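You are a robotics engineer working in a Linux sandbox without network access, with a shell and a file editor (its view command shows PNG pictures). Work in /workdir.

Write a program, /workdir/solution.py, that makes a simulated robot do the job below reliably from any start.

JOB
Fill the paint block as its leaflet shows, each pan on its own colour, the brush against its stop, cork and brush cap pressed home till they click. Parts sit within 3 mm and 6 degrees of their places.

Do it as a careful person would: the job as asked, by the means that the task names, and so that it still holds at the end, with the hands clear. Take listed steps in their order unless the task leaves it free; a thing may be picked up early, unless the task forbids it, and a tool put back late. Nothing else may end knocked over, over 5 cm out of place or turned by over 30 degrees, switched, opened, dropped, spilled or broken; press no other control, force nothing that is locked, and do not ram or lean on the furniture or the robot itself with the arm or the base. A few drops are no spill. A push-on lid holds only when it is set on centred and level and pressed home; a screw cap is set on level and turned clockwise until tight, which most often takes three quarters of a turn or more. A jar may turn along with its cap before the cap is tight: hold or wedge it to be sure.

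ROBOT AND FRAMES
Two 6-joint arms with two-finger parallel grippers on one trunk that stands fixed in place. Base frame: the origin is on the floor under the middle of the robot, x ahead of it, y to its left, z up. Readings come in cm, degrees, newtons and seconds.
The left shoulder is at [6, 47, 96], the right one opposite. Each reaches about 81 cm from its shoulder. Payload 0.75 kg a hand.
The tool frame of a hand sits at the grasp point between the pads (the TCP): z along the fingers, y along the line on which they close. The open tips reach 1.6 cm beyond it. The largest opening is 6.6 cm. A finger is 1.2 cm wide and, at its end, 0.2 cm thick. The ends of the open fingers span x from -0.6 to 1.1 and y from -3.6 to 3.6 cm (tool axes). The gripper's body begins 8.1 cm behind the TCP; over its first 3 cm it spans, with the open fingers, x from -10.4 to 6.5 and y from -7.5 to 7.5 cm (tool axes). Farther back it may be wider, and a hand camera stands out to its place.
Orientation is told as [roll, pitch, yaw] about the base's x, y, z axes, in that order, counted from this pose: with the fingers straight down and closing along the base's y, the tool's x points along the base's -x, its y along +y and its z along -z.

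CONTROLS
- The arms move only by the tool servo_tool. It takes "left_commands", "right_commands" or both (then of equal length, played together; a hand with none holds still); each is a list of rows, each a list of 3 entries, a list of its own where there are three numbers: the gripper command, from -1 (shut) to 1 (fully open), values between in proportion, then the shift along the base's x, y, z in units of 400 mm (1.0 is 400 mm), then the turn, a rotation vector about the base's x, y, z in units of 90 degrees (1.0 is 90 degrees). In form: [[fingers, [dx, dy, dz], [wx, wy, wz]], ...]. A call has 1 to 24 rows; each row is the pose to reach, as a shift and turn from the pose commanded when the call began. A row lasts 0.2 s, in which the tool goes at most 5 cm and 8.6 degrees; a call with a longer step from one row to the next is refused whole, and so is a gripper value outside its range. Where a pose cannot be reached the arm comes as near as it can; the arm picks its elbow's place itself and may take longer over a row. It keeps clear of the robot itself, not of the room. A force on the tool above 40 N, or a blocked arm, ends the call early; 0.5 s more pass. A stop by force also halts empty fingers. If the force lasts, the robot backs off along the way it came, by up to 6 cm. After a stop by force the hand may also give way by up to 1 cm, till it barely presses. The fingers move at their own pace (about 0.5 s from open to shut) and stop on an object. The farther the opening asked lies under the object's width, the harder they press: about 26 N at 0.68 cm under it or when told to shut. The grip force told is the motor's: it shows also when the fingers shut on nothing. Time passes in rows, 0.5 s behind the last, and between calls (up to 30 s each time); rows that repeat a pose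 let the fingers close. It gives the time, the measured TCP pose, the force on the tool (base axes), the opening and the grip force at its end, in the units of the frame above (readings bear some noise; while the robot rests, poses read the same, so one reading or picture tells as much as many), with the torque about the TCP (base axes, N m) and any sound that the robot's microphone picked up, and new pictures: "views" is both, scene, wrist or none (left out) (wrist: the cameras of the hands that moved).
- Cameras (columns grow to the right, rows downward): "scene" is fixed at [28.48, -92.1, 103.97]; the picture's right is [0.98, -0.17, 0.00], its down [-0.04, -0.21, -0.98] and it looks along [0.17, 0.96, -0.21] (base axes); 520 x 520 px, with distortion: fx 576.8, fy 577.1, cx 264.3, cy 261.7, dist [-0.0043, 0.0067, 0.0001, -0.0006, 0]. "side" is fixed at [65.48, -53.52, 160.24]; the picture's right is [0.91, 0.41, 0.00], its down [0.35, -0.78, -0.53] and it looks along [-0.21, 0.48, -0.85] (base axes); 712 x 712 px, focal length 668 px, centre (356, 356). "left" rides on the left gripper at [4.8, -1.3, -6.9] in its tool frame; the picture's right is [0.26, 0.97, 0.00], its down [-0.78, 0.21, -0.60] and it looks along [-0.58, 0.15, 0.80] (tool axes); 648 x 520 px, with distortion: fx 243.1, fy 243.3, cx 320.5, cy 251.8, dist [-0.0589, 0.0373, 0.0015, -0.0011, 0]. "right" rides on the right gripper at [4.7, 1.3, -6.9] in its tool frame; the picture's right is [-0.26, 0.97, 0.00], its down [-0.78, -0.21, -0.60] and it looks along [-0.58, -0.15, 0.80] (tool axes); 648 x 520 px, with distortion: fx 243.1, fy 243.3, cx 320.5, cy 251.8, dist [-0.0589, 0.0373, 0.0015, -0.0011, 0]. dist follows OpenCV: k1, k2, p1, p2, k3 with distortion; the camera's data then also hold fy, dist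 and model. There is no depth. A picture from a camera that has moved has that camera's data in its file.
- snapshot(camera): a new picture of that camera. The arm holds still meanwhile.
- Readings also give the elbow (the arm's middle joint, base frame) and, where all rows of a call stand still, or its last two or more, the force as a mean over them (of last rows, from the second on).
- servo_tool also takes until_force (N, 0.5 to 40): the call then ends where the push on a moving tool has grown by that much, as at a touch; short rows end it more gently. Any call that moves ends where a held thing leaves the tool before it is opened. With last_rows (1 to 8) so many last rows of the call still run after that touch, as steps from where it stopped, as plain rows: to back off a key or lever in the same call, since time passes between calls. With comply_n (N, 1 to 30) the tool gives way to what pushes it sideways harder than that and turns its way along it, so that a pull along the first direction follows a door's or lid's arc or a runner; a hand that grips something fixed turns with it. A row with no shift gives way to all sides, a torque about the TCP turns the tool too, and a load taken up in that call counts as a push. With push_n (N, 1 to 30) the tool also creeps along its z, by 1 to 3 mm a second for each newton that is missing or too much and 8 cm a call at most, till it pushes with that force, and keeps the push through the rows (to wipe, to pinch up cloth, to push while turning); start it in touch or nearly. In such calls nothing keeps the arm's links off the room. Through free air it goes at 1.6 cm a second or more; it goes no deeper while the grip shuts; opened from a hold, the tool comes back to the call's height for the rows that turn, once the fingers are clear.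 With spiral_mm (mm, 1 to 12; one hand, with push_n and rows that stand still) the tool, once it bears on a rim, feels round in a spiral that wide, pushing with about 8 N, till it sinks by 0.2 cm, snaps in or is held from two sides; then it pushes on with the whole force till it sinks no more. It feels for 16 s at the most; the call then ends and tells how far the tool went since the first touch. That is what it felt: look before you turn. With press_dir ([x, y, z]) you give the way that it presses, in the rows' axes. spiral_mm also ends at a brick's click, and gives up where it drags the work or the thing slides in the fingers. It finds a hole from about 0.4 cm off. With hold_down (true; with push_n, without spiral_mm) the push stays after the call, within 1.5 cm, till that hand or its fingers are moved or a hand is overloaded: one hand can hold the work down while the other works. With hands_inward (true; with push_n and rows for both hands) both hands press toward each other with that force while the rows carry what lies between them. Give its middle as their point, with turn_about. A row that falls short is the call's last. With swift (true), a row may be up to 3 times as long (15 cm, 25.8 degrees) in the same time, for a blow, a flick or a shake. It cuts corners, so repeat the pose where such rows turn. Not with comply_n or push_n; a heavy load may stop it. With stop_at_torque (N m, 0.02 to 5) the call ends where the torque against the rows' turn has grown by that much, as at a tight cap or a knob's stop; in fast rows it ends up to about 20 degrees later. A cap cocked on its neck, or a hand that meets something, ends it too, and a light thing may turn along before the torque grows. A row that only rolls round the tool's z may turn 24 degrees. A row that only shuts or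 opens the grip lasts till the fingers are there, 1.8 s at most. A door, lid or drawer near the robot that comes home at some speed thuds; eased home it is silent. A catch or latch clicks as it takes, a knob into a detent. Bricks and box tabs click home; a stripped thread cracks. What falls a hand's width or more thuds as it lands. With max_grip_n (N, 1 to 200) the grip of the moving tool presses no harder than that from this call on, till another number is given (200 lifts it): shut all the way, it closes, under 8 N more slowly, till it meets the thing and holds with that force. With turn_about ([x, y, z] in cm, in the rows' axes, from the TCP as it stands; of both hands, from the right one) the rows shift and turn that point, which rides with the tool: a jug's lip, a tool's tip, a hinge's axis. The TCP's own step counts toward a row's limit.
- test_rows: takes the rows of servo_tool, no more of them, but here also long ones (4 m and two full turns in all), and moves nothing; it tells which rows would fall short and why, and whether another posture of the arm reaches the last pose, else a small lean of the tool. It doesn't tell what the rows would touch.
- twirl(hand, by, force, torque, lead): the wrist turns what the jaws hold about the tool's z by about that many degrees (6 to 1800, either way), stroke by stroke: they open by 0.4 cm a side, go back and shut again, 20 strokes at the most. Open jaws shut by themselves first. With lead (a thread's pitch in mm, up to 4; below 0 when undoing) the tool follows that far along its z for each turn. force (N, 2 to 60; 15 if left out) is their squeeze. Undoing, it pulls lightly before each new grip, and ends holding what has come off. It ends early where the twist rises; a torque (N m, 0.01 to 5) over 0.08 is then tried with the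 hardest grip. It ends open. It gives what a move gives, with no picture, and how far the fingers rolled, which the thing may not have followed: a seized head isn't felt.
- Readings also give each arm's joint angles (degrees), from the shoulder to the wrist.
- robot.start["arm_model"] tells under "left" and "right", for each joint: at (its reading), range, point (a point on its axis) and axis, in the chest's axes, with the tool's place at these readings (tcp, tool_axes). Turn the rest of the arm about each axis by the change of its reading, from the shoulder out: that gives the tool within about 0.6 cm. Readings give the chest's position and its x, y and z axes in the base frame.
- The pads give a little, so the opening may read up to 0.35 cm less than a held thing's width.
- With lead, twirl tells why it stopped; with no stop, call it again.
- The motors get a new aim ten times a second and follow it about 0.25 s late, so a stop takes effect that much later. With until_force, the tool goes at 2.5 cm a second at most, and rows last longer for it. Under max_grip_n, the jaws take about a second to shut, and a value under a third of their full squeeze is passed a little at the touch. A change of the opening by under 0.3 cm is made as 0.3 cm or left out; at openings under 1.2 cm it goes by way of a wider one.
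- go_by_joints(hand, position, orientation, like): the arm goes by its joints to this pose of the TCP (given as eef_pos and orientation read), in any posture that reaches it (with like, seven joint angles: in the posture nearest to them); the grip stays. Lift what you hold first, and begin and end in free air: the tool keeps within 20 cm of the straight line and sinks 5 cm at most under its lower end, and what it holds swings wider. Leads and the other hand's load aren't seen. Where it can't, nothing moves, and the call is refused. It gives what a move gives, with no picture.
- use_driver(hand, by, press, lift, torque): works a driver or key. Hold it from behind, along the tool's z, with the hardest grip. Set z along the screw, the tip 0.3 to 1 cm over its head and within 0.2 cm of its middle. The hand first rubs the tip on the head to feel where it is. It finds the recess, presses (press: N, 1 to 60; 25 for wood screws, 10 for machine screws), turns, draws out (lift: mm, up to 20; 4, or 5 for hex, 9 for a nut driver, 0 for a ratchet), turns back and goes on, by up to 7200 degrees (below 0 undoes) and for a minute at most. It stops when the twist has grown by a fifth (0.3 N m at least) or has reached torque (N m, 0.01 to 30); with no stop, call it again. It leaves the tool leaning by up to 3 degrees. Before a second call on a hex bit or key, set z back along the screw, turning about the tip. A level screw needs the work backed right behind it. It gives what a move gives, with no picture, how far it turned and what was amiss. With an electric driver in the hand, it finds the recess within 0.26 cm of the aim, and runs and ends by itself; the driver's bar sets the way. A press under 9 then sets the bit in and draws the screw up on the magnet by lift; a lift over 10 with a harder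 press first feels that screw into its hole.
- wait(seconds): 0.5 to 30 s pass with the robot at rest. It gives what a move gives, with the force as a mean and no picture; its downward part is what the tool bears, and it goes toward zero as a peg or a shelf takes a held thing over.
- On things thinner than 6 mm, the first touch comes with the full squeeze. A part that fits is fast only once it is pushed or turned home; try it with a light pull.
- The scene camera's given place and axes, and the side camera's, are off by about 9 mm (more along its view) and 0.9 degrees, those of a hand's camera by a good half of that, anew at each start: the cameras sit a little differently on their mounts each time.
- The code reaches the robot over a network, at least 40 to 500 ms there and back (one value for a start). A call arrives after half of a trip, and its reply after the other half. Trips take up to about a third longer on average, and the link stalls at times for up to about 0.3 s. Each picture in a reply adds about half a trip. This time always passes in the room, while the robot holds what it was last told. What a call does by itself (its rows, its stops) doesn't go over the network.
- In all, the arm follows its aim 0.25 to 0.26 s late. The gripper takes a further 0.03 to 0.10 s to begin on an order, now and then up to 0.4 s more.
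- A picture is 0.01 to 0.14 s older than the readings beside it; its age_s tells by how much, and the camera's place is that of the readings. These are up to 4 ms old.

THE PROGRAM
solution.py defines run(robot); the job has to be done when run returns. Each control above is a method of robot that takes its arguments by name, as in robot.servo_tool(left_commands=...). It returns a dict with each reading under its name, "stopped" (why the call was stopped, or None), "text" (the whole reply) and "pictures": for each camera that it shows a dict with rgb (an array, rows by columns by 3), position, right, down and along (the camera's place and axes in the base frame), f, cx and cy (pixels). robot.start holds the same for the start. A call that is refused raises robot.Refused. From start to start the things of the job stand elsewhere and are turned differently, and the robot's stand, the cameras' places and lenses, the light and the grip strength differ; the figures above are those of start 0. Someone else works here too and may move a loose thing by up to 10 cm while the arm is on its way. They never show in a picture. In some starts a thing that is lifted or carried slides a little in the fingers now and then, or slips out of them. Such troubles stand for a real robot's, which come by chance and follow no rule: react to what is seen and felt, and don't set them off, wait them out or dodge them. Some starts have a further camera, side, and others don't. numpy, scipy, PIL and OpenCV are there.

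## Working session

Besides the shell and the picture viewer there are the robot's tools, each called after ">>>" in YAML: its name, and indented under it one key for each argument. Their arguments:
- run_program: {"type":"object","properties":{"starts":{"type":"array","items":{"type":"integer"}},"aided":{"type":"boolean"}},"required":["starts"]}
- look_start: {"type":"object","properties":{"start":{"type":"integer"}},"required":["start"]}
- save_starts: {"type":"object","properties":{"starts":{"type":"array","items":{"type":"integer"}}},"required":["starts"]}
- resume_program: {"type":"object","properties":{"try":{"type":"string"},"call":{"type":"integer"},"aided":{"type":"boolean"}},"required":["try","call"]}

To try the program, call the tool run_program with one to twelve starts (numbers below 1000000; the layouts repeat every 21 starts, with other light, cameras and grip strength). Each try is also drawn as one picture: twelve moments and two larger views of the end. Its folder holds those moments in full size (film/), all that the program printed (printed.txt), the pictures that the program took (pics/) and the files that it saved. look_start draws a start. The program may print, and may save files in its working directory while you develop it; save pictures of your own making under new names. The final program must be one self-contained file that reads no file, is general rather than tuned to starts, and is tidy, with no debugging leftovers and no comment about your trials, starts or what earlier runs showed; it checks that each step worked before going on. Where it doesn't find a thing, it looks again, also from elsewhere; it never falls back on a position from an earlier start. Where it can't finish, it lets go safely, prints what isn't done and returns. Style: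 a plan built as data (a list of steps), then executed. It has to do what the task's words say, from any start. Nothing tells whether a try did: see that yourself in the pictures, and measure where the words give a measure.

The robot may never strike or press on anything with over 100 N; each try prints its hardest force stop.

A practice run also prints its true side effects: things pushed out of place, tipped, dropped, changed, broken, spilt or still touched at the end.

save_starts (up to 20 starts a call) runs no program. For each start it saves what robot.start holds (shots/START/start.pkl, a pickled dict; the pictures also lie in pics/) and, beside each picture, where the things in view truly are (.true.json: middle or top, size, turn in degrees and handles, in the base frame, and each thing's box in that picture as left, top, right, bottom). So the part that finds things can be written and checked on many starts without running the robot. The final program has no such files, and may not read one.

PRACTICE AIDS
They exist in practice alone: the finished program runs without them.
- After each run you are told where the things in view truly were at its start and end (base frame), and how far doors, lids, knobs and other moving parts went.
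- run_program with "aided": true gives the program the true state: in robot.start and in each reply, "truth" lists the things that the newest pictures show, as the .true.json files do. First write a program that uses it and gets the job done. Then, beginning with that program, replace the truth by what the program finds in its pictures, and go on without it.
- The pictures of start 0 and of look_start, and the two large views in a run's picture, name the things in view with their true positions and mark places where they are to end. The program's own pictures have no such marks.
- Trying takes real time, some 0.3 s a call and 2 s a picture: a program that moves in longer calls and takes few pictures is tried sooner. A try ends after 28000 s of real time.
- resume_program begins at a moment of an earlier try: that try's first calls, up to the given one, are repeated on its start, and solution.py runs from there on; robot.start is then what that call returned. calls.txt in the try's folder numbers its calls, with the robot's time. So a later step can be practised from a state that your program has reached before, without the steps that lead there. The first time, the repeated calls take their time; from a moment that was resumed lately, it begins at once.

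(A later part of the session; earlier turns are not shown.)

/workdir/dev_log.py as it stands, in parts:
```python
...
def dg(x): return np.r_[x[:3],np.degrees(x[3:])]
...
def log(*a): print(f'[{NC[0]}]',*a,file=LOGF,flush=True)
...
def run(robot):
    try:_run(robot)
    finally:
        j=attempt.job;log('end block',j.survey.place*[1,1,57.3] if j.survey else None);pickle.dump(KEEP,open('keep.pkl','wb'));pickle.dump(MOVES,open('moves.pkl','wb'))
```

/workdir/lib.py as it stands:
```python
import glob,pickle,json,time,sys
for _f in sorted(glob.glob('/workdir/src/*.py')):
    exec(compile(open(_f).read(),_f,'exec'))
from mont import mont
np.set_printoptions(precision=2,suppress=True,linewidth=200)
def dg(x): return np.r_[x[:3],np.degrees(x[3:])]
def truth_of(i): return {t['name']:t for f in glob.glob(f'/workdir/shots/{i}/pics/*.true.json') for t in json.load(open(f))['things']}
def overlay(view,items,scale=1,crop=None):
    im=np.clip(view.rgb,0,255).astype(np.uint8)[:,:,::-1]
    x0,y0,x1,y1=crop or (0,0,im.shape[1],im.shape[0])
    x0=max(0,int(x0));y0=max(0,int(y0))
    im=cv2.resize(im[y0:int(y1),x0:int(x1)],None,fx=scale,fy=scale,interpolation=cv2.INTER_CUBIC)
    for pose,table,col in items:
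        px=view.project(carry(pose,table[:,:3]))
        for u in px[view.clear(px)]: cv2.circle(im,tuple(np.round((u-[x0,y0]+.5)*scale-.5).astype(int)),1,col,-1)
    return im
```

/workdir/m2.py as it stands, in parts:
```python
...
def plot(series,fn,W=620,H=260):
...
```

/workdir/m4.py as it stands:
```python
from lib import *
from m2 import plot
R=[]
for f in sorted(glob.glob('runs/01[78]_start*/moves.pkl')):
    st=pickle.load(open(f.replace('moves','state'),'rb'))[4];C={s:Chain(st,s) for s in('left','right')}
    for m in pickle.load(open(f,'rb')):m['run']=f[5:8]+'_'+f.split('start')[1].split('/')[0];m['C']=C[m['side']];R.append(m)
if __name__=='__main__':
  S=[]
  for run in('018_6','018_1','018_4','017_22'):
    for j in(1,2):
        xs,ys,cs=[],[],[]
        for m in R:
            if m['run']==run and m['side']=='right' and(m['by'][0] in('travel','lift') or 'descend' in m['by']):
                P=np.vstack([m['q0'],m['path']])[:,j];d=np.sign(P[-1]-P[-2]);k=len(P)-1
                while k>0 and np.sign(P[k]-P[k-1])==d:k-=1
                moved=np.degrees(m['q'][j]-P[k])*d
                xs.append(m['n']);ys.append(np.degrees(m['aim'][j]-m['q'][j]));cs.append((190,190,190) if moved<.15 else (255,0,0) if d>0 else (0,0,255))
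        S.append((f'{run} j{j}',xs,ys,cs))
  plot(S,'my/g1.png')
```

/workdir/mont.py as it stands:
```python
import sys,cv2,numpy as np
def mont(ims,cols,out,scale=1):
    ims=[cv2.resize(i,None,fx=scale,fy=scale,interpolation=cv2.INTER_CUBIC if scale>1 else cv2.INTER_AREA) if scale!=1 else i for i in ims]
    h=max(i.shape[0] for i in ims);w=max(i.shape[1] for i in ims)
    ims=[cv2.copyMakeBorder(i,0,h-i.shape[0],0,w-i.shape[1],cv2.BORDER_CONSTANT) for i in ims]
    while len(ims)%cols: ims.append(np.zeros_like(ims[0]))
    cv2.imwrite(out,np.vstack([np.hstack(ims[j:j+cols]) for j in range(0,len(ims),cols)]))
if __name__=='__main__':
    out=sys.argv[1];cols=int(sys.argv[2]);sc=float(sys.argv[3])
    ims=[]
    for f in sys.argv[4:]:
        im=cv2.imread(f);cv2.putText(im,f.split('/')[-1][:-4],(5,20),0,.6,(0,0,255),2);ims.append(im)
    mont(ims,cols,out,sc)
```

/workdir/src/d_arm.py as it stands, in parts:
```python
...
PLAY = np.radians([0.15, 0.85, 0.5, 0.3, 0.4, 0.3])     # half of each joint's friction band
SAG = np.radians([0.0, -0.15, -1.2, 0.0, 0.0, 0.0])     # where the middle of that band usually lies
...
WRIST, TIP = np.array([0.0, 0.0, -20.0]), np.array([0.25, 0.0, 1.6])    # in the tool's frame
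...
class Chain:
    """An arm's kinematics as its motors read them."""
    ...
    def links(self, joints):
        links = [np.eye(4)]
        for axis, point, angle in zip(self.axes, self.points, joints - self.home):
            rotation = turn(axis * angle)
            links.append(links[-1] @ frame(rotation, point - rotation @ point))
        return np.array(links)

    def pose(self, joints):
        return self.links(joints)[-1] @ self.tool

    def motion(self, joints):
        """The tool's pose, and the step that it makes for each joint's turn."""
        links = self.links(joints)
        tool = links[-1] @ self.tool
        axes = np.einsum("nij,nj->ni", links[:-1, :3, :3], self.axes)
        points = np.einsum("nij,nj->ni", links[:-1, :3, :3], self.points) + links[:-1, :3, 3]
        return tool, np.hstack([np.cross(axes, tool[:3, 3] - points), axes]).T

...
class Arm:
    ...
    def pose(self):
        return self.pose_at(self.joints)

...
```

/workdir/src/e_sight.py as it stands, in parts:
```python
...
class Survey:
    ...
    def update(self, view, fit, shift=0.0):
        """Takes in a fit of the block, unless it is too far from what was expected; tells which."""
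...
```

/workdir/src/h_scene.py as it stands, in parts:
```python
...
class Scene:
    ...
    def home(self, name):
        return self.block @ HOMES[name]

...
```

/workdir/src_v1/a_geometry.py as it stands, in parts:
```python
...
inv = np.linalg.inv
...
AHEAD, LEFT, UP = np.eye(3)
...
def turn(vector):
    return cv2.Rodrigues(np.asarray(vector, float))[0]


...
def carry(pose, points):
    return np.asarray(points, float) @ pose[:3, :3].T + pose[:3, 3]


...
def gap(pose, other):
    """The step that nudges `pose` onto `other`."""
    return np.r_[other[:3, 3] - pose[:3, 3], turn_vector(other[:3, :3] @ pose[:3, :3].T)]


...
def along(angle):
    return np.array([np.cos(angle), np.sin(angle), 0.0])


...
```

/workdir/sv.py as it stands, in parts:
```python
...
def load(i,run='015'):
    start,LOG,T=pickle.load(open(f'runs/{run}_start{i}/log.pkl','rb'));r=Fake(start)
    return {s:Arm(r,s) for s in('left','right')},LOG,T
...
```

View /workdir/my/g1.png

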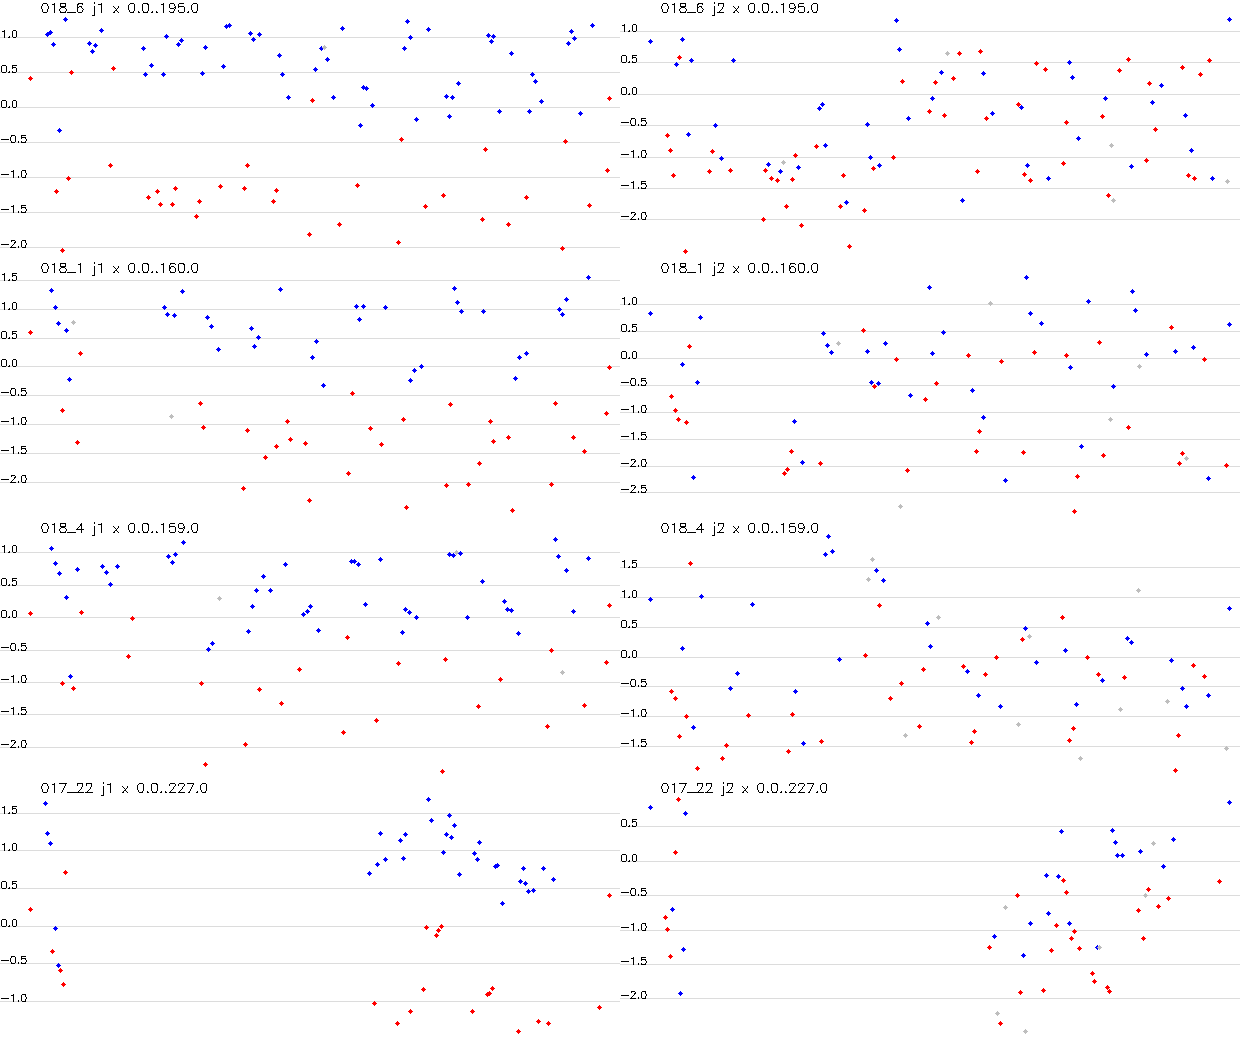

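```bash
cd /workdir && cat > m5.py <<'E'
from m4 import *
from collections import defaultdict
from scipy.optimize import minimize
seqs=defaultdict(list)
for m in R:
    if m['run'] in('017_24','017_25','017_30','018_3'):continue
    C=m['C'];T,J=C.motion(m['aim']);m['B']=inv(J)@block_diag(np.eye(3),T[:3,:3]);m['B'][:,:3]*=57.3
    m['J']=J
    L=C.links(m['q']);pts=np.einsum('nij,nj->ni',L[:-1,:3,:3],C.points)+L[:-1,:3,3]
    b=along(m['q'][0]);tool=C.pose(m['q'])
    m['rad']=np.array([(pts[2]-pts[1])@b,(pts[4]-pts[2])@b,(tool[:3,3]-pts[4])@b])/30
    PP=np.vstack([m['q0'],m['path']]);s=np.zeros(6);run=np.zeros(6);got=np.zeros(6)
    for j in range(6):
        p=[PP[0,j]]
        for x in PP[1:,j]:
            if abs(x-p[-1])>np.radians(.05):p.append(x)
        if len(p)>1:
            d=np.sign(p[-1]-p[-2]);k=len(p)-1
            while k>0 and np.sign(p[k]-p[k-1])==d:k-=1
            s[j]=d;run[j]=np.degrees(abs(p[-1]-p[k]));got[j]=np.degrees(m['q'][j]-p[k])*d
    m.update(s=s,runs=run,got=got,lead=np.degrees(m['aim']-m['q']))
    m['free']=m['by'][0] in('travel','lift') or 'descend' in m['by'] or 'face_bristles' in m['by'] or m['by'][1]=='reach'
    m['kind']='travel' if m['by'][0]=='travel' else 'lift' if m['by'][0]=='lift' else 'reach' if m['by'][1]=='reach' else 'final' if m['by'][1]=='descend' else 'other'
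    seqs[m['run'],m['side']].append(m)
def tiperr(m,dq):
    T=m['C'].pose(m['q']);e=m['J']@np.radians(dq);return turn(-UP*m['q'][0])@(e[:3]+np.cross(e[3:],T[:3,:3]@TIP))
P0=np.degrees(PLAY);S0=np.degrees(SAG)
def evaluate(p,show=False,P0=P0,S0=S0):
    qd,qr,r0,r1,r2,r4,ps,ss,d0=p;rr=np.array([r0,r1,r2,r4,r4,r4]);E=defaultdict(list);ends=[]
    for key,seq in seqs.items():
        x=np.r_[np.zeros(6),S0,P0];P=np.diag(np.r_[[d0]*3,[.5]*3,[ss]*6,ps*P0])**2
        for m in seq:
            P=P+np.diag(np.r_[[qd]*3,[qr]*3,[0]*12])**2
            if not m['free']:continue
            H=np.hstack([-m['B'],np.eye(6),np.diag(m['s'])]);res=m['lead']-H@x
            clean=(m['runs']>.3)&(m['got']>.1)
            old=m['lead']-np.degrees(m['sag'])-np.degrees(PLAY)*m['s']
            E[m['kind']].append(np.r_[tiperr(m,res*(m['s']!=0)),tiperr(m,old*(m['s']!=0))])
            H=np.where(clean[:,None],H,np.hstack([-m['B'],np.eye(6),np.zeros((6,6))]));res=m['lead']-H@x
            N=np.diag(np.where(clean,rr,rr+2*P0)**2)
            K=P@H.T@inv(H@P@H.T+N);x=x+K@res;P=P-K@H@P
        ends.append(x)
    if show:
        for k,v in E.items():v=np.array(v);print(k,len(v),'new rms',np.sqrt((v[:,:3]**2).mean(0)),'99%',np.percentile(abs(v[:,:3]),99,axis=0),'old',np.sqrt((v[:,3:]**2).mean(0)),np.percentile(abs(v[:,3:]),99,axis=0))
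        ends=np.array(ends);print('mean',ends.mean(0),'\nsd',ends.std(0))
    return sum((np.array(E[k])[:,:3]**2).sum(1).mean()*w for k,w in(('travel',.3),('reach',1),('final',1)))
if __name__=='__main__':
    p=np.array([.08,.1,.1,.2,.2,.2,.2,.3,.3]);print(evaluate(p,True))
    r=minimize(lambda l:evaluate(np.exp(l)),np.log(p),method='Powell',options=dict(maxfev=250,xtol=.1,ftol=.01));print(np.exp(r.x).round(3).tolist(),evaluate(np.exp(r.x),True))
E
time python m5.py
```

```text
travel 834 new rms [0.18 0.16 0.45] 99% [0.51 0.45 1.35] old [0.27 0.29 0.63] [0.81 1.03 1.53]
final 399 new rms [0.14 0.13 0.21] 99% [0.36 0.32 0.69] old [0.16 0.15 0.22] [0.47 0.45 0.65]
lift 277 new rms [0.1  0.09 0.36] 99% [0.32 0.26 0.84] old [0.12 0.1  0.33] [0.34 0.37 1.08]
reach 153 new rms [0.17 0.11 0.25] 99% [0.46 0.32 0.85] old [0.21 0.15 0.27] [0.61 0.48 0.83]
other 27 new rms [0.09 0.11 0.17] 99% [0.24 0.22 0.38] old [0.15 0.08 0.22] [0.38 0.21 0.4 ]
mean [-0.02 -0.03  0.92 -0.14 -0.94  0.03  0.05 -1.03 -0.59  0.02  0.1   0.01  0.11  0.75  0.44  0.2   0.24  0.19] 
sd [0.1  0.09 0.16 0.87 0.17 0.13 0.08 0.13 0.14 0.07 0.09 0.02 0.02 0.07 0.06 0.03 0.03 0.03]
0.26303572285949417Traceback (most recent call last):
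  File "/workdir/m5.py", line 49, in <module>
    r=minimize(lambda l:evaluate(np.exp(l)),np.log(p),method='Powell',options=dict(maxfev=250,xtol=.1,ftol=.01));print(np.exp(r.x).round(3).tolist(),evaluate(np.exp(r.x),True))
    res = _minimize_powell(fun, x0, args, callback, bounds, **options)
    fx2 = func(x2)
    fx = function(np.copy(x), *(wrapper_args + args))
  File "/workdir/m5.py", line 49, in <lambda>
    r=minimize(lambda l:evaluate(np.exp(l)),np.log(p),method='Powell',options=dict(maxfev=250,xtol=.1,ftol=.01));print(np.exp(r.x).round(3).tolist(),evaluate(np.exp(r.x),True))
                        ~~~~~~~~^^^^^^^^^^^
  File "/workdir/m5.py", line 41, in evaluate
    K=P@H.T@inv(H@P@H.T+N);x=x+K@res;P=P-K@H@P
            ~~~^^^^^^^^^^^
    ainv = _umath_linalg.inv(a, signature=signature)
    raise LinAlgError("Singular matrix")
numpy.linalg.LinAlgError: Singular matrix

real	0m32.831s
user	0m32.254s
sys	0m0.139s
```

```bash
cd /workdir && cat > m6.py <<'E'
from m5 import *
from scipy.optimize import least_squares
keys=list(seqs)
# global regression: lead = -B(delta_start) + sag(rad) + play(rad)*s
K=len(keys);A=[];y=[];tag=[];NF=8
for k,key in enumerate(keys):
  for m in seqs[key]:
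    if not m['free']:continue
    clean=(m['runs']>.3)&(m['got']>.15)
    for j in np.flatnonzero(clean):
        a=np.zeros(6*K+6*NF+6);a[6*k:6*k+6]=-m['B'][j];a[-6:]=-m['B'][j];s=m['s'][j];rad=m['rad']
        a[6*K+NF*j:6*K+NF*(j+1)]=np.r_[1,rad,s,s*rad]*([1]*8 if j in(1,2,4) else [0,0,0,0,1,0,0,0])*([0]+[1]*7)
        A.append(a);y.append(m['lead'][j]);tag.append((j,k,s,m['n'],['travel','lift','reach','final','other'].index(m['kind']),m['runs'][j]))
A=np.array(A);y=np.array(y);tag=np.array(tag);w=np.ones(len(y));reg=np.r_[np.tile([1,1,1,.3,.3,.3],K),[.02]*(6*NF+6)]
for it in range(5):
    x=np.linalg.lstsq(np.vstack([A*w[:,None],np.diag(reg)]),np.r_[y*w,np.zeros(A.shape[1])],rcond=None)[0];r=y-A@x;w=1/np.sqrt(1+(r/.3)**2)
print('mean delta',x[-6:],'sd',x[:6*K].reshape(-1,6).std(0))
for j in range(6):
    print(j,(tag[:,0]==j).sum(),x[6*K+NF*j:6*K+NF*(j+1)],'sd',r[tag[:,0]==j].std().round(2),'by kind*s',[(np.mean((r*tag[:,2])[q]).round(2).item(),r[q].std().round(2).item()) for kk in range(4) for q in [(tag[:,0]==j)&(tag[:,4]==kk)]])
plot([(f'j{j}',np.sqrt(np.minimum(tag[q,5],25))*tag[q,2],r[q],[[(255,0,0),(0,160,0),(0,0,255),(200,0,200),(0,0,0)][int(s)] for s in tag[q,4]]) for j in (0,1,2,4) for q in[tag[:,0]==j]],'my/g1.png',760,420)
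E
time python m6.py
```

```text
mean delta [-0.    0.03  0.57 -0.19 -0.56  0.04] sd [0.06 0.06 0.24 0.83 0.19 0.07]
0 899 [-0.  -0.  -0.  -0.   0.1  0.  -0.   0. ] sd 0.14 by kind*s [(-0.01, 0.14), (nan, nan), (0.08, 0.12), (0.09, 0.13)]
1 1594 [-0.   -0.84 -0.54 -0.18  0.2   0.49  0.32  0.12] sd 0.59 by kind*s [(0.04, 0.51), (0.64, 0.96), (-0.03, 0.19), (-0.0, 0.23)]
2 1373 [-0.   -0.15 -0.3  -0.44  0.47 -0.12 -0.07  0.04] sd 0.39 by kind*s [(-0.04, 0.43), (0.05, 0.33), (0.04, 0.34), (-0.05, 0.33)]
3 992 [-0.   -0.   -0.   -0.    0.13  0.   -0.    0.  ] sd 0.28 by kind*s [(0.0, 0.28), (-0.13, 0.33), (0.05, 0.19), (0.05, 0.3)]
4 1571 [ 0.    0.11 -0.18 -0.34  0.15  0.01  0.03 -0.07] sd 0.29 by kind*s [(-0.03, 0.3), (-0.02, 0.28), (-0.0, 0.27), (0.06, 0.29)]
5 1105 [ 0.    0.   -0.   -0.    0.13 -0.   -0.    0.  ] sd 0.31 by kind*s [(0.0, 0.31), (-0.07, 0.33), (0.04, 0.23), (0.03, 0.33)]
numpy/_core/fromnumeric.py:3860: RuntimeWarning: Mean of empty slice.
  return _methods._mean(a, axis=axis, dtype=dtype,
numpy/_core/_methods.py:144: RuntimeWarning: invalid value encountered in scalar divide
  ret = ret.dtype.type(ret / rcount)
numpy/_core/_methods.py:222: RuntimeWarning: Degrees of freedom <= 0 for slice
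  ret = _var(a, axis=axis, dtype=dtype, out=out, ddof=ddof,
numpy/_core/_methods.py:180: RuntimeWarning: invalid value encountered in divide
  arrmean = um.true_divide(arrmean, div, out=arrmean,
numpy/_core/_methods.py:214: RuntimeWarning: invalid value encountered in scalar divide
  ret = ret.dtype.type(ret / rcount)

real	0m2.828s
user	0m3.024s
sys	0m0.202s
```

View /workdir/my/g1.png

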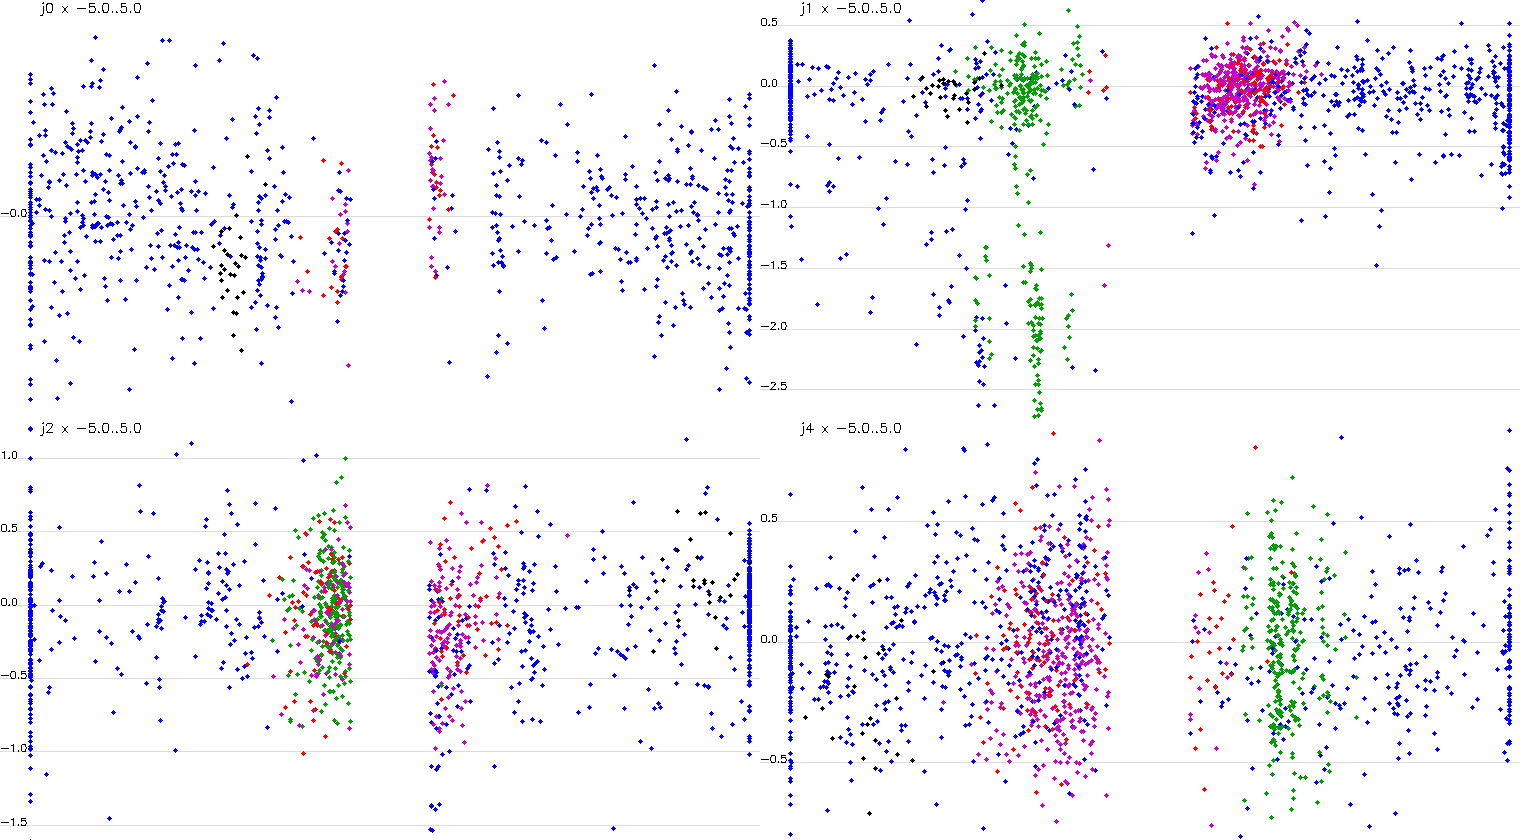

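```bash
cd /workdir && cat >> m6.py <<'E'
from collections import Counter
q=(tag[:,0]==1)&(r<-1.2)
print(Counter(keys[int(k)] for k in tag[q,1]))
n=0
for k,nn in tag[q][:,[1,3]][::6]:
    m=[m for m in seqs[keys[int(k)]] if m['n']==nn][0];print(keys[int(k)],nn,m['by'],m['part'],np.degrees(m['q0'][1]).round(1),np.degrees(m['path'][:,1]).round(1)[-5:],np.degrees(m['q'][1]).round(1),'aim',np.degrees([m['aim0'][1],m['aim'][1]]),m['F'],m['rad'])
E
python m6.py 2>/dev/null | tail -24
```

```text
5 1105 [ 0.    0.   -0.   -0.    0.13 -0.   -0.    0.  ] sd 0.31 by kind*s [(0.0, 0.31), (-0.07, 0.33), (0.04, 0.23), (0.03, 0.33)]
Counter({('017_28', 'left'): 17, ('017_22', 'left'): 16, ('017_23', 'left'): 16, ('017_32', 'left'): 16, ('017_26', 'left'): 15, ('017_27', 'left'): 14, ('017_33', 'left'): 13, ('018_5', 'left'): 5, ('018_2', 'left'): 4, ('018_26', 'left'): 4, ('018_1', 'left'): 3, ('018_4', 'left'): 3, ('018_24', 'left'): 2, ('018_6', 'left'): 2, ('018_24', 'right'): 1})
('017_22', 'left') 4.0 ['travel', 'overview', 'look_over'] None 39.2 [38.4 37.1 35.7 34.5 33.6] 33.7 aim [39.54 32.44] [3.8, -5.0, -0.6] [-0.23 -0.3   0.07]
('017_22', 'left') 58.0 ['lift', 'seat', 'act'] None 58.6 [58.2 57.8 57.4] 58.0 aim [57.57 56.11] [0.4, -0.8, -2.6] [ 0.11  0.11 -0.01]
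('017_22', 'left') 111.0 ['lift', 'let_go', 'insert'] None 55.7 [55.2 54.7 54.  53.3] 54.1 aim [54.7  52.29] [1.3, -0.6, -3.2] [-0.18 -0.18 -0.05]
('017_23', 'left') 18.0 ['travel', 'view_from', 'look_over'] None 55.7 [46.8 44.1 41.5 39.4 37.9] 38.1 aim [56.01 36.65] [4.2, -3.4, -1.7] [ 0.13  0.15 -0.01]
('017_23', 'left') 86.0 ['lift', 'let_go', 'insert'] None 55.1 [54.6 54.1 53.4 52.7] 52.9 aim [54.28 51.86] [-0.5, 0.1, -3.2] [-0.15 -0.15  0.04]
('017_23', 'left') 191.0 ['move', 'descend', 'touch'] None 35.1 [35.  34.8 34.7] 34.8 aim [35.59 33.79] [1.1, -0.4, -2.5] [-0.13 -0.13 -0.01]
('017_26', 'left') 54.0 ['lift', 'drag', 'draw_block_near'] None 43.5 [42.9 42.3 40.7 39.1 37.7] 37.5 aim [42.64 36.6 ] [0.7, -0.2, -2.6] [-0.2  -0.22 -0.04]
('017_26', 'left') 129.0 ['lift', 'let_go', 'insert'] None 59.0 [58.5 58.1 57.3 56.7] 58.2 aim [58.44 56.12] [-0.3, -1.0, -2.9] [-0.38 -0.38 -0.01]
('017_27', 'left') 18.0 ['travel', 'view_from', 'look_over'] None 61.1 [58.5 56.8 55.  53.5 52.5] 53.2 aim [60.04 51.18] [5.9, -6.6, -1.0] [ 0.08  0.09 -0.08]
('017_27', 'left') 106.0 ['lift', 'let_go', 'insert'] None 57.3 [56.8 56.4 55.7 55. ] 55.6 aim [56.31 54.02] [2.2, -1.2, -3.3] [-0.06 -0.07  0.02]
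('017_27', 'left') 231.0 ['lift', 'cap_brush', 'act'] None 33.4 [32.7 32.1 30.1 28.3] 28.4 aim [33.48 27.4 ] [0.6, -0.8, -3.1] [-0.07 -0.09 -0.01]
('017_28', 'left') 89.0 ['lift', 'let_go', 'insert'] None 56.2 [55.7 55.3 54.6 53.9] 54.6 aim [55.59 53.18] [1.2, -1.4, -3.3] [ 0.09  0.09 -0.  ]
('017_28', 'left') 126.0 ['lift', 'let_go', 'insert'] None 56.2 [55.8 55.3 54.6 53.9] 54.6 aim [55.42 53.14] [0.2, 0.2, -2.6] [ 0.01  0.01 -0.04]
('017_32', 'left') 4.0 ['travel', 'overview', 'look_over'] None 39.2 [38.3 37.1 35.7 34.5 33.6] 33.6 aim [39.89 32.79] [4.3, -4.9, -1.1] [-0.23 -0.31  0.07]
('017_32', 'left') 90.0 ['lift', 'let_go', 'insert'] None 57.7 [57.1 56.6 55.8 55.1] 55.6 aim [56.79 54.15] [1.0, -3.2, -2.8] [-0.21 -0.21 -0.09]
('017_32', 'left') 129.0 ['travel', 'pick', '_pick'] None 55.7 [50.9 49.4 48.  46.9 46. ] 46.4 aim [54.4  44.82] [3.9, -2.8, -2.7] [ 0.21  0.22 -0.07]
('017_33', 'left') 19.0 ['travel', 'pick', '_pick'] None 43.6 [42.4 41.6 40.8 40.1 39.6] 38.7 aim [41.71 37.76] [4.0, -4.3, -2.2] [-0.11 -0.11  0.01]
('017_33', 'left') 106.0 ['lift', 'let_go', 'insert'] None 48.5 [48.  47.5 46.8 46. ] 46.2 aim [47.53 44.88] [1.1, 0.4, -1.8] [-0.   -0.    0.03]
('018_1', 'left') 18.0 ['travel', 'view_from', 'look_over'] None 52.7 [51.3 49.2 46.9 44.9 43.5] 43.9 aim [52.46 42.31] [5.5, -4.3, -1.1] [ 0.23  0.27 -0.05]
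('018_24', 'right') 12.0 ['travel', 'view_from', 'look_over'] None 57.1 [57.4 57.4 57.5 57.5 57.5] 57.7 aim [56.9  57.88] [4.4, 4.7, -0.5] [0.95 0.99 0.27]
('018_26', 'left') 56.0 ['lift', 'drag', 'draw_block_near'] None 43.6 [42.9 42.3 40.7 39.2 37.7] 38.0 aim [43.63 36.86] [0.1, 0.8, -3.2] [-0.18 -0.19 -0.04]
('018_5', 'left') 34.0 ['travel', 'put_down', 'g'] brown 45.4 [44.5 43.4 41.7 40.  38.9] 38.8 aim [45.95 37.78] [4.2, -3.8, -2.1] [-0.01 -0.01  0.05]
```

```bash
cd /workdir && python - <<'E'
from lib import *
st=pickle.load(open('runs/018_start1/state.pkl','rb'))[4]
for s in('left','right'):
    C=Chain(st,s);print(s,C.axes.round(2).tolist(),np.degrees(C.home),np.degrees(C.range).tolist())
E
sed -i "s/b=along(m\['q'\]\[0\]);tool/b=along(m['q'][0]*np.sign(C.axes[0][2]));m['b']=b;tool/; s/turn(-UP\*m\['q'\]\[0\])/turn(-UP*heading(m['b']))/" m5.py; sed -i '/^from collections import Counter/,$d' m6.py; python m6.py 2>/dev/null
```

```text
left [[0.0, 0.0, -1.0], [0.64, 0.77, 0.0], [0.64, 0.77, 0.0], [-0.77, 0.64, -0.06], [0.64, 0.77, 0.0], [0.01, -0.01, 1.0]] [39.72  3.85 82.5  -0.01 94.48 39.61] [[-175.0, 175.0], [-104.0, 70.0], [2.0, 178.0], [-175.0, 175.0], [-105.00000000000001, 126.0], [-175.0, 175.0]]
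right [[0.0, 0.0, 1.0], [-0.81, 0.59, 0.0], [-0.81, 0.59, 0.0], [0.59, 0.81, -0.03], [-0.81, 0.59, 0.0], [-0.01, -0.01, -1.0]] [53.64 24.16 67.29  0.21 89.45 53.27] [[-175.0, 175.0], [-104.0, 70.0], [2.0, 178.0], [-175.0, 175.0], [-105.00000000000001, 126.0], [-175.0, 175.0]]
mean delta [ 0.02  0.01  0.81 -0.19 -0.72  0.03] sd [0.06 0.06 0.14 0.83 0.11 0.06]
0 899 [-0.  -0.   0.   0.   0.1  0.   0.  -0. ] sd 0.14 by kind*s [(-0.01, 0.14), (nan, nan), (0.08, 0.12), (0.09, 0.13)]
1 1594 [-0.   -0.85 -0.71 -0.1   0.28  0.48  0.23  0.07] sd 0.19 by kind*s [(0.0, 0.21), (-0.0, 0.19), (-0.0, 0.17), (-0.0, 0.15)]
2 1373 [-0.    0.09 -0.51 -0.21  0.34 -0.14  0.1   0.12] sd 0.34 by kind*s [(-0.0, 0.37), (-0.02, 0.32), (0.0, 0.3), (-0.01, 0.27)]
3 992 [ 0.    0.    0.   -0.    0.14  0.    0.    0.  ] sd 0.27 by kind*s [(-0.0, 0.27), (-0.12, 0.31), (0.04, 0.18), (0.04, 0.29)]
4 1571 [ 0.   -0.12  0.16 -0.3   0.24 -0.01 -0.07 -0.07] sd 0.28 by kind*s [(-0.03, 0.28), (-0.0, 0.28), (0.01, 0.27), (0.04, 0.28)]
5 1105 [ 0.   -0.    0.   -0.    0.13  0.   -0.   -0.  ] sd 0.31 by kind*s [(-0.01, 0.31), (-0.04, 0.31), (0.04, 0.22), (0.02, 0.32)]
```

View /workdir/my/g1.png

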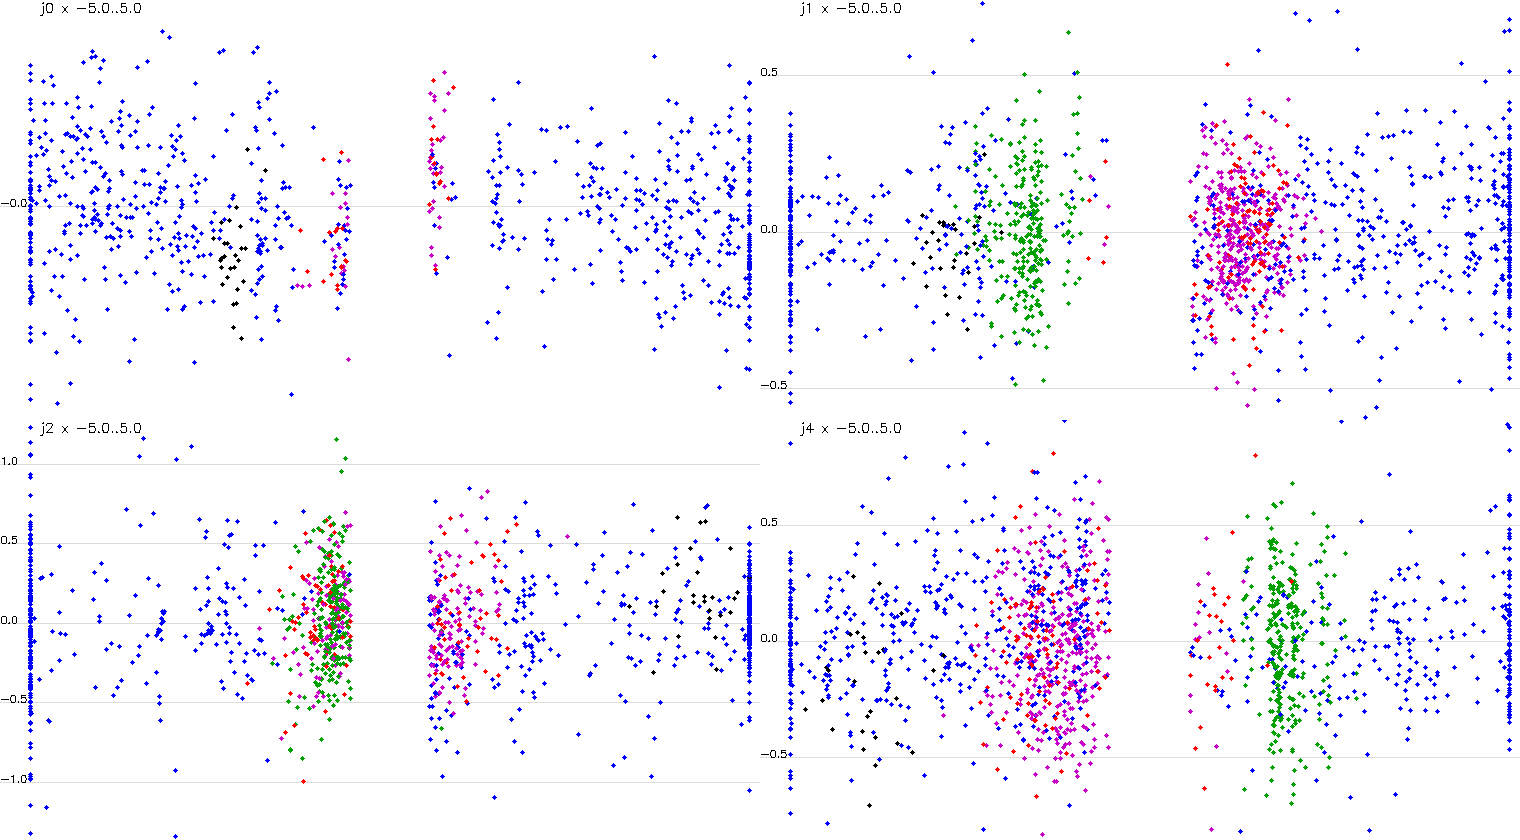

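```bash
cd /workdir && cat > m7.py <<'E'
from m5 import *
from scipy.optimize import least_squares
D=[]
for key,seq in seqs.items():
    C=seq[0]['C'];T,J=C.motion(C.home);B0=inv(block_diag(np.eye(3)*57.3,T[:3,:3]))@(J*np.r_[[57.3]*3,[1]*3][:,None])   # joint deg -> delta
    B0=np.vstack([J[:3]/57.3,T[:3,:3].T@J[3:]])
    L=C.links(C.home);pts=np.einsum('nij,nj->ni',L[:-1,:3,:3],C.points)+L[:-1,:3,3];b=along(C.home[0]*np.sign(C.axes[0][2]))
    rad0=np.array([(pts[2]-pts[1])@b,(pts[4]-pts[2])@b,(T[:3,3]-pts[4])@b])/30
    for m in seq:
        if m['free']:
            m['BB']=m['B']@B0;m['rad0']=rad0;m['clean']=(m['runs']>.3)&(m['got']>.15);m['key']=key;D.append(m)
BB=np.array([m['BB'] for m in D]);rad=np.array([m['rad'] for m in D]);rad0=np.array([m['rad0'] for m in D]);s=np.array([m['s'] for m in D]);lead=np.array([m['lead'] for m in D]);clean=np.array([m['clean'] for m in D])
TJ=np.array([[tiperr(m,e) for e in np.eye(6)] for m in D]).transpose(0,2,1)
def model(p):
    W=np.zeros((6,3));W[1]=p[:3];W[2,1:]=p[3:5];W[4,2]=p[5]
    sag=rad@W.T;play=p[6:12]+abs(sag)*np.r_[0,p[12],p[13],0,0,0]
    l0=rad0@W.T*p[14]+np.r_[0,p[15],p[16],0,p[17],0]
    return sag+play*s-np.einsum('nij,nj->ni',BB,l0)
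kinds=np.array([m['kind'] for m in D]);old=lead-np.array([np.degrees(m['sag']) for m in D])-np.degrees(PLAY)*s
def report(name,r):
    e=np.einsum('nij,nj->ni',TJ,r*(s!=0))
    print(name,' | '.join(f"{k} {np.sqrt((e[kinds==k]**2).mean(0))} {np.percentile(abs(e[kinds==k]),99,axis=0)}" for k in('travel','reach','final')))
    return e
if __name__=='__main__':
  report('old',old)
  p0=np.r_[-.85,-.7,-.1,-.5,-.2,-.3,.1,.28,.33,.14,.15,.13,.45,0,1,0,0,0]
  for fix in([],[13,14],[13,14,15,16,17]):
    fr=[i for i in range(18) if i not in fix]
    def full(x):p=p0.copy();p[fr]=x;return p
    def f(x):
        r=(lead-model(full(x)))*clean
        return np.r_[r.ravel()*.5,np.einsum('nij,nj->ni',TJ,r).ravel()]
    p=full(least_squares(f,p0[fr],loss='soft_l1',f_scale=.3).x);print(p);r=lead-model(p);report('static',r)
    for g in(.1,.2,.35):
        r2=r.copy();k=None
        for n,m in enumerate(D):
            if m['key']!=k:k=m['key'];b=np.zeros(6)
            r2[n]=r[n]-b;b=b+g*r2[n]*clean[n]
        report(f'  gain {g}',r2)
E
python m7.py
```

```text
old travel [0.28 0.29 0.63] [0.75 1.11 1.53] | reach [0.21 0.14 0.27] [0.61 0.38 0.83] | final [0.19 0.11 0.22] [0.53 0.38 0.65]
[-0.88 -0.63 -0.16 -0.43 -0.22 -0.27  0.09  0.17  0.35  0.14  0.17  0.14  0.54 -0.02  0.74 -0.01 -0.06  0.  ]
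static travel [0.1  0.11 0.14] [0.3  0.31 0.49] | reach [0.11 0.1  0.16] [0.35 0.22 0.51] | final [0.1  0.09 0.13] [0.3  0.22 0.44]
  gain 0.1 travel [0.1  0.11 0.14] [0.3  0.31 0.5 ] | reach [0.11 0.11 0.16] [0.33 0.24 0.49] | final [0.11 0.09 0.13] [0.34 0.22 0.4 ]
  gain 0.2 travel [0.11 0.12 0.15] [0.3  0.33 0.5 ] | reach [0.11 0.11 0.16] [0.33 0.27 0.54] | final [0.11 0.1  0.13] [0.34 0.24 0.42]
  gain 0.35 travel [0.11 0.13 0.16] [0.32 0.36 0.51] | reach [0.12 0.12 0.16] [0.35 0.28 0.61] | final [0.11 0.1  0.14] [0.36 0.26 0.5 ]
[-0.77 -0.73 -0.14 -0.43 -0.23 -0.25  0.09  0.07  0.34  0.14  0.17  0.14  0.62  0.    1.    0.3   0.05  0.  ]
static travel [0.1  0.11 0.14] [0.3  0.31 0.48] | reach [0.11 0.1  0.16] [0.35 0.22 0.51] | final [0.1  0.09 0.13] [0.3  0.22 0.44]
  gain 0.1 travel [0.1  0.11 0.15] [0.3  0.31 0.49] | reach [0.11 0.11 0.16] [0.32 0.24 0.48] | final [0.11 0.09 0.13] [0.33 0.22 0.39]
  gain 0.2 travel [0.11 0.12 0.15] [0.31 0.33 0.52] | reach [0.11 0.11 0.16] [0.32 0.27 0.54] | final [0.11 0.1  0.13] [0.33 0.24 0.42]
  gain 0.35 travel [0.11 0.13 0.16] [0.32 0.36 0.54] | reach [0.12 0.12 0.16] [0.35 0.28 0.61] | final [0.11 0.1  0.14] [0.36 0.26 0.5 ]
[-1.01 -0.32 -0.85 -0.36 -0.54 -0.17  0.09  0.41  0.34  0.14  0.17  0.14  0.36  0.    1.    0.    0.    0.  ]
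static travel [0.11 0.11 0.18] [0.31 0.31 0.53] | reach [0.11 0.1  0.17] [0.34 0.22 0.48] | final [0.11 0.09 0.16] [0.33 0.22 0.52]
  gain 0.1 travel [0.11 0.11 0.17] [0.32 0.31 0.56] | reach [0.11 0.11 0.17] [0.34 0.24 0.55] | final [0.11 0.09 0.15] [0.33 0.22 0.46]
  gain 0.2 travel [0.12 0.12 0.17] [0.34 0.33 0.57] | reach [0.11 0.11 0.17] [0.34 0.27 0.58] | final [0.11 0.1  0.15] [0.34 0.24 0.47]
  gain 0.35 travel [0.12 0.13 0.18] [0.39 0.36 0.56] | reach [0.12 0.12 0.17] [0.36 0.28 0.62] | final [0.12 0.1  0.15] [0.36 0.25 0.48]
```

```bash
cd /workdir && grep -n "note" runs/018_start*/dev.txt runs/017_start*/dev.txt | grep -v "snap\|click" | cut -c1-260 | head -20; cat > m8.py <<'E'
from m4 import *
W=np.zeros((6,3));W[1]=[-.88,-.63,-.16];W[2,1:]=[-.43,-.22];W[4,2]=-.27
def sag(C,q):
    L=C.links(q);c=[carry(L[k],C.points[k]) for k in(1,2,4)]+[carry(L[6],C.tool[:3,3])]
    return W@(np.diff(c,axis=0)@np.cross(L[1][:3,:3]@C.axes[1],UP))/30
for run in('018_3','017_30'):
    ms=[m for m in R if m['run']==run]
    for side in('left','right'):
      mm=[m for m in ms if m['side']==side]
      for k,(a,b) in enumerate(zip(mm,mm[1:])):
        if abs(a['aim']-b['aim0']).max()>1e-6 and b['by'][1] in('recover',) :
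            C=b['C'];print(run,side,b['n'],b['by'],'my aim - q',np.degrees(b['aim0']-b['q0']),'sag',sag(C,b['q0']))
            E=[]
            for m in mm[k+1:k+16]:
                if m['by'][0]!='travel':continue
                s=np.sign(m['path'][-1]-m['path'][-3]);sg=sag(C,m['q']);play=np.array([.09,.17+.54*abs(sg[1]),.35,.14,.17,.14])
                true=m['q']+np.radians(sg+play*s);E.append(dg(gap(C.pose(m['aim']),C.pose(true))))
            print('   true-my',np.mean(E,0),' if measured:',dg(gap(C.pose(b['aim0']),C.pose(b['q0']))),' if measured+sag',dg(gap(C.pose(b['aim0']),C.pose(b['q0']+np.radians(sag(C,b['q0']))))))
E
python m8.py
```

```text
runs/018_start3/dev.txt:67:[49]    note ['stopped in row 12 (right hand): the held thing left the tool; the commanded pose is now the measured one'] stopped in row 12 (right hand): the held thing left the tool; the commanded pose is now the measured one
runs/017_start24/dev.txt:231:[241]    note ['right hand out of reach, approached as far as the arm can: row 6 (row 6: the arm would meet the other arm; short by 0.4 cm and 0.0 degrees)'] None
runs/017_start24/dev.txt:232:[241]    note ['right hand out of reach, approached as far as the arm can: row 6 (row 6: the arm would meet the other arm; short by 0.4 cm and 0.0 degrees)'] None
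runs/017_start24/dev.txt:234:[242]    note ['right hand out of reach, approached as far as the arm can: row 1 (row 1: the arm would meet the other arm; short by 0.8 cm and 1.0 degrees)'] None
runs/017_start24/dev.txt:235:[242]    note ['right hand out of reach, approached as far as the arm can: row 1 (row 1: the arm would meet the other arm; short by 0.8 cm and 1.0 degrees)'] None
runs/017_start24/dev.txt:238:[244]    note ['heard: thud, thud'] None
runs/017_start30/dev.txt:220:[207]    note ['stopped in row 12 (right hand): the held thing left the tool; the commanded pose is now the measured one'] stopped in row 12 (right hand): the held thing left the tool; the commanded pose is now the measured one
018_3 right 49 ['lift', 'recover', 'act'] my aim - q [ 0.44  0.39 -1.25 -1.91  0.21  2.08] sag [ 0.   -1.25 -0.4   0.   -0.02  0.  ]
   true-my [-0.15  0.11  0.77  1.56  0.3   0.82]  if measured: [-0.54 -0.18 -0.25  0.89  1.27  0.74]  if measured+sag [-0.1   0.1   1.09  1.77 -0.15  0.76]
017_30 right 207 ['lift', 'recover', 'act'] my aim - q [-0.49 -0.63  0.19  1.15 -1.17 -0.67] sag [ 0.   -1.31 -0.4   0.   -0.01  0.  ]
   true-my [-0.08  0.09  0.58  0.02 -0.57  0.42]  if measured: [-0.5  -0.12 -0.57 -1.61  1.02  0.44]  if measured+sag [ 0.    0.16  0.87 -0.78 -0.49  0.43]
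```

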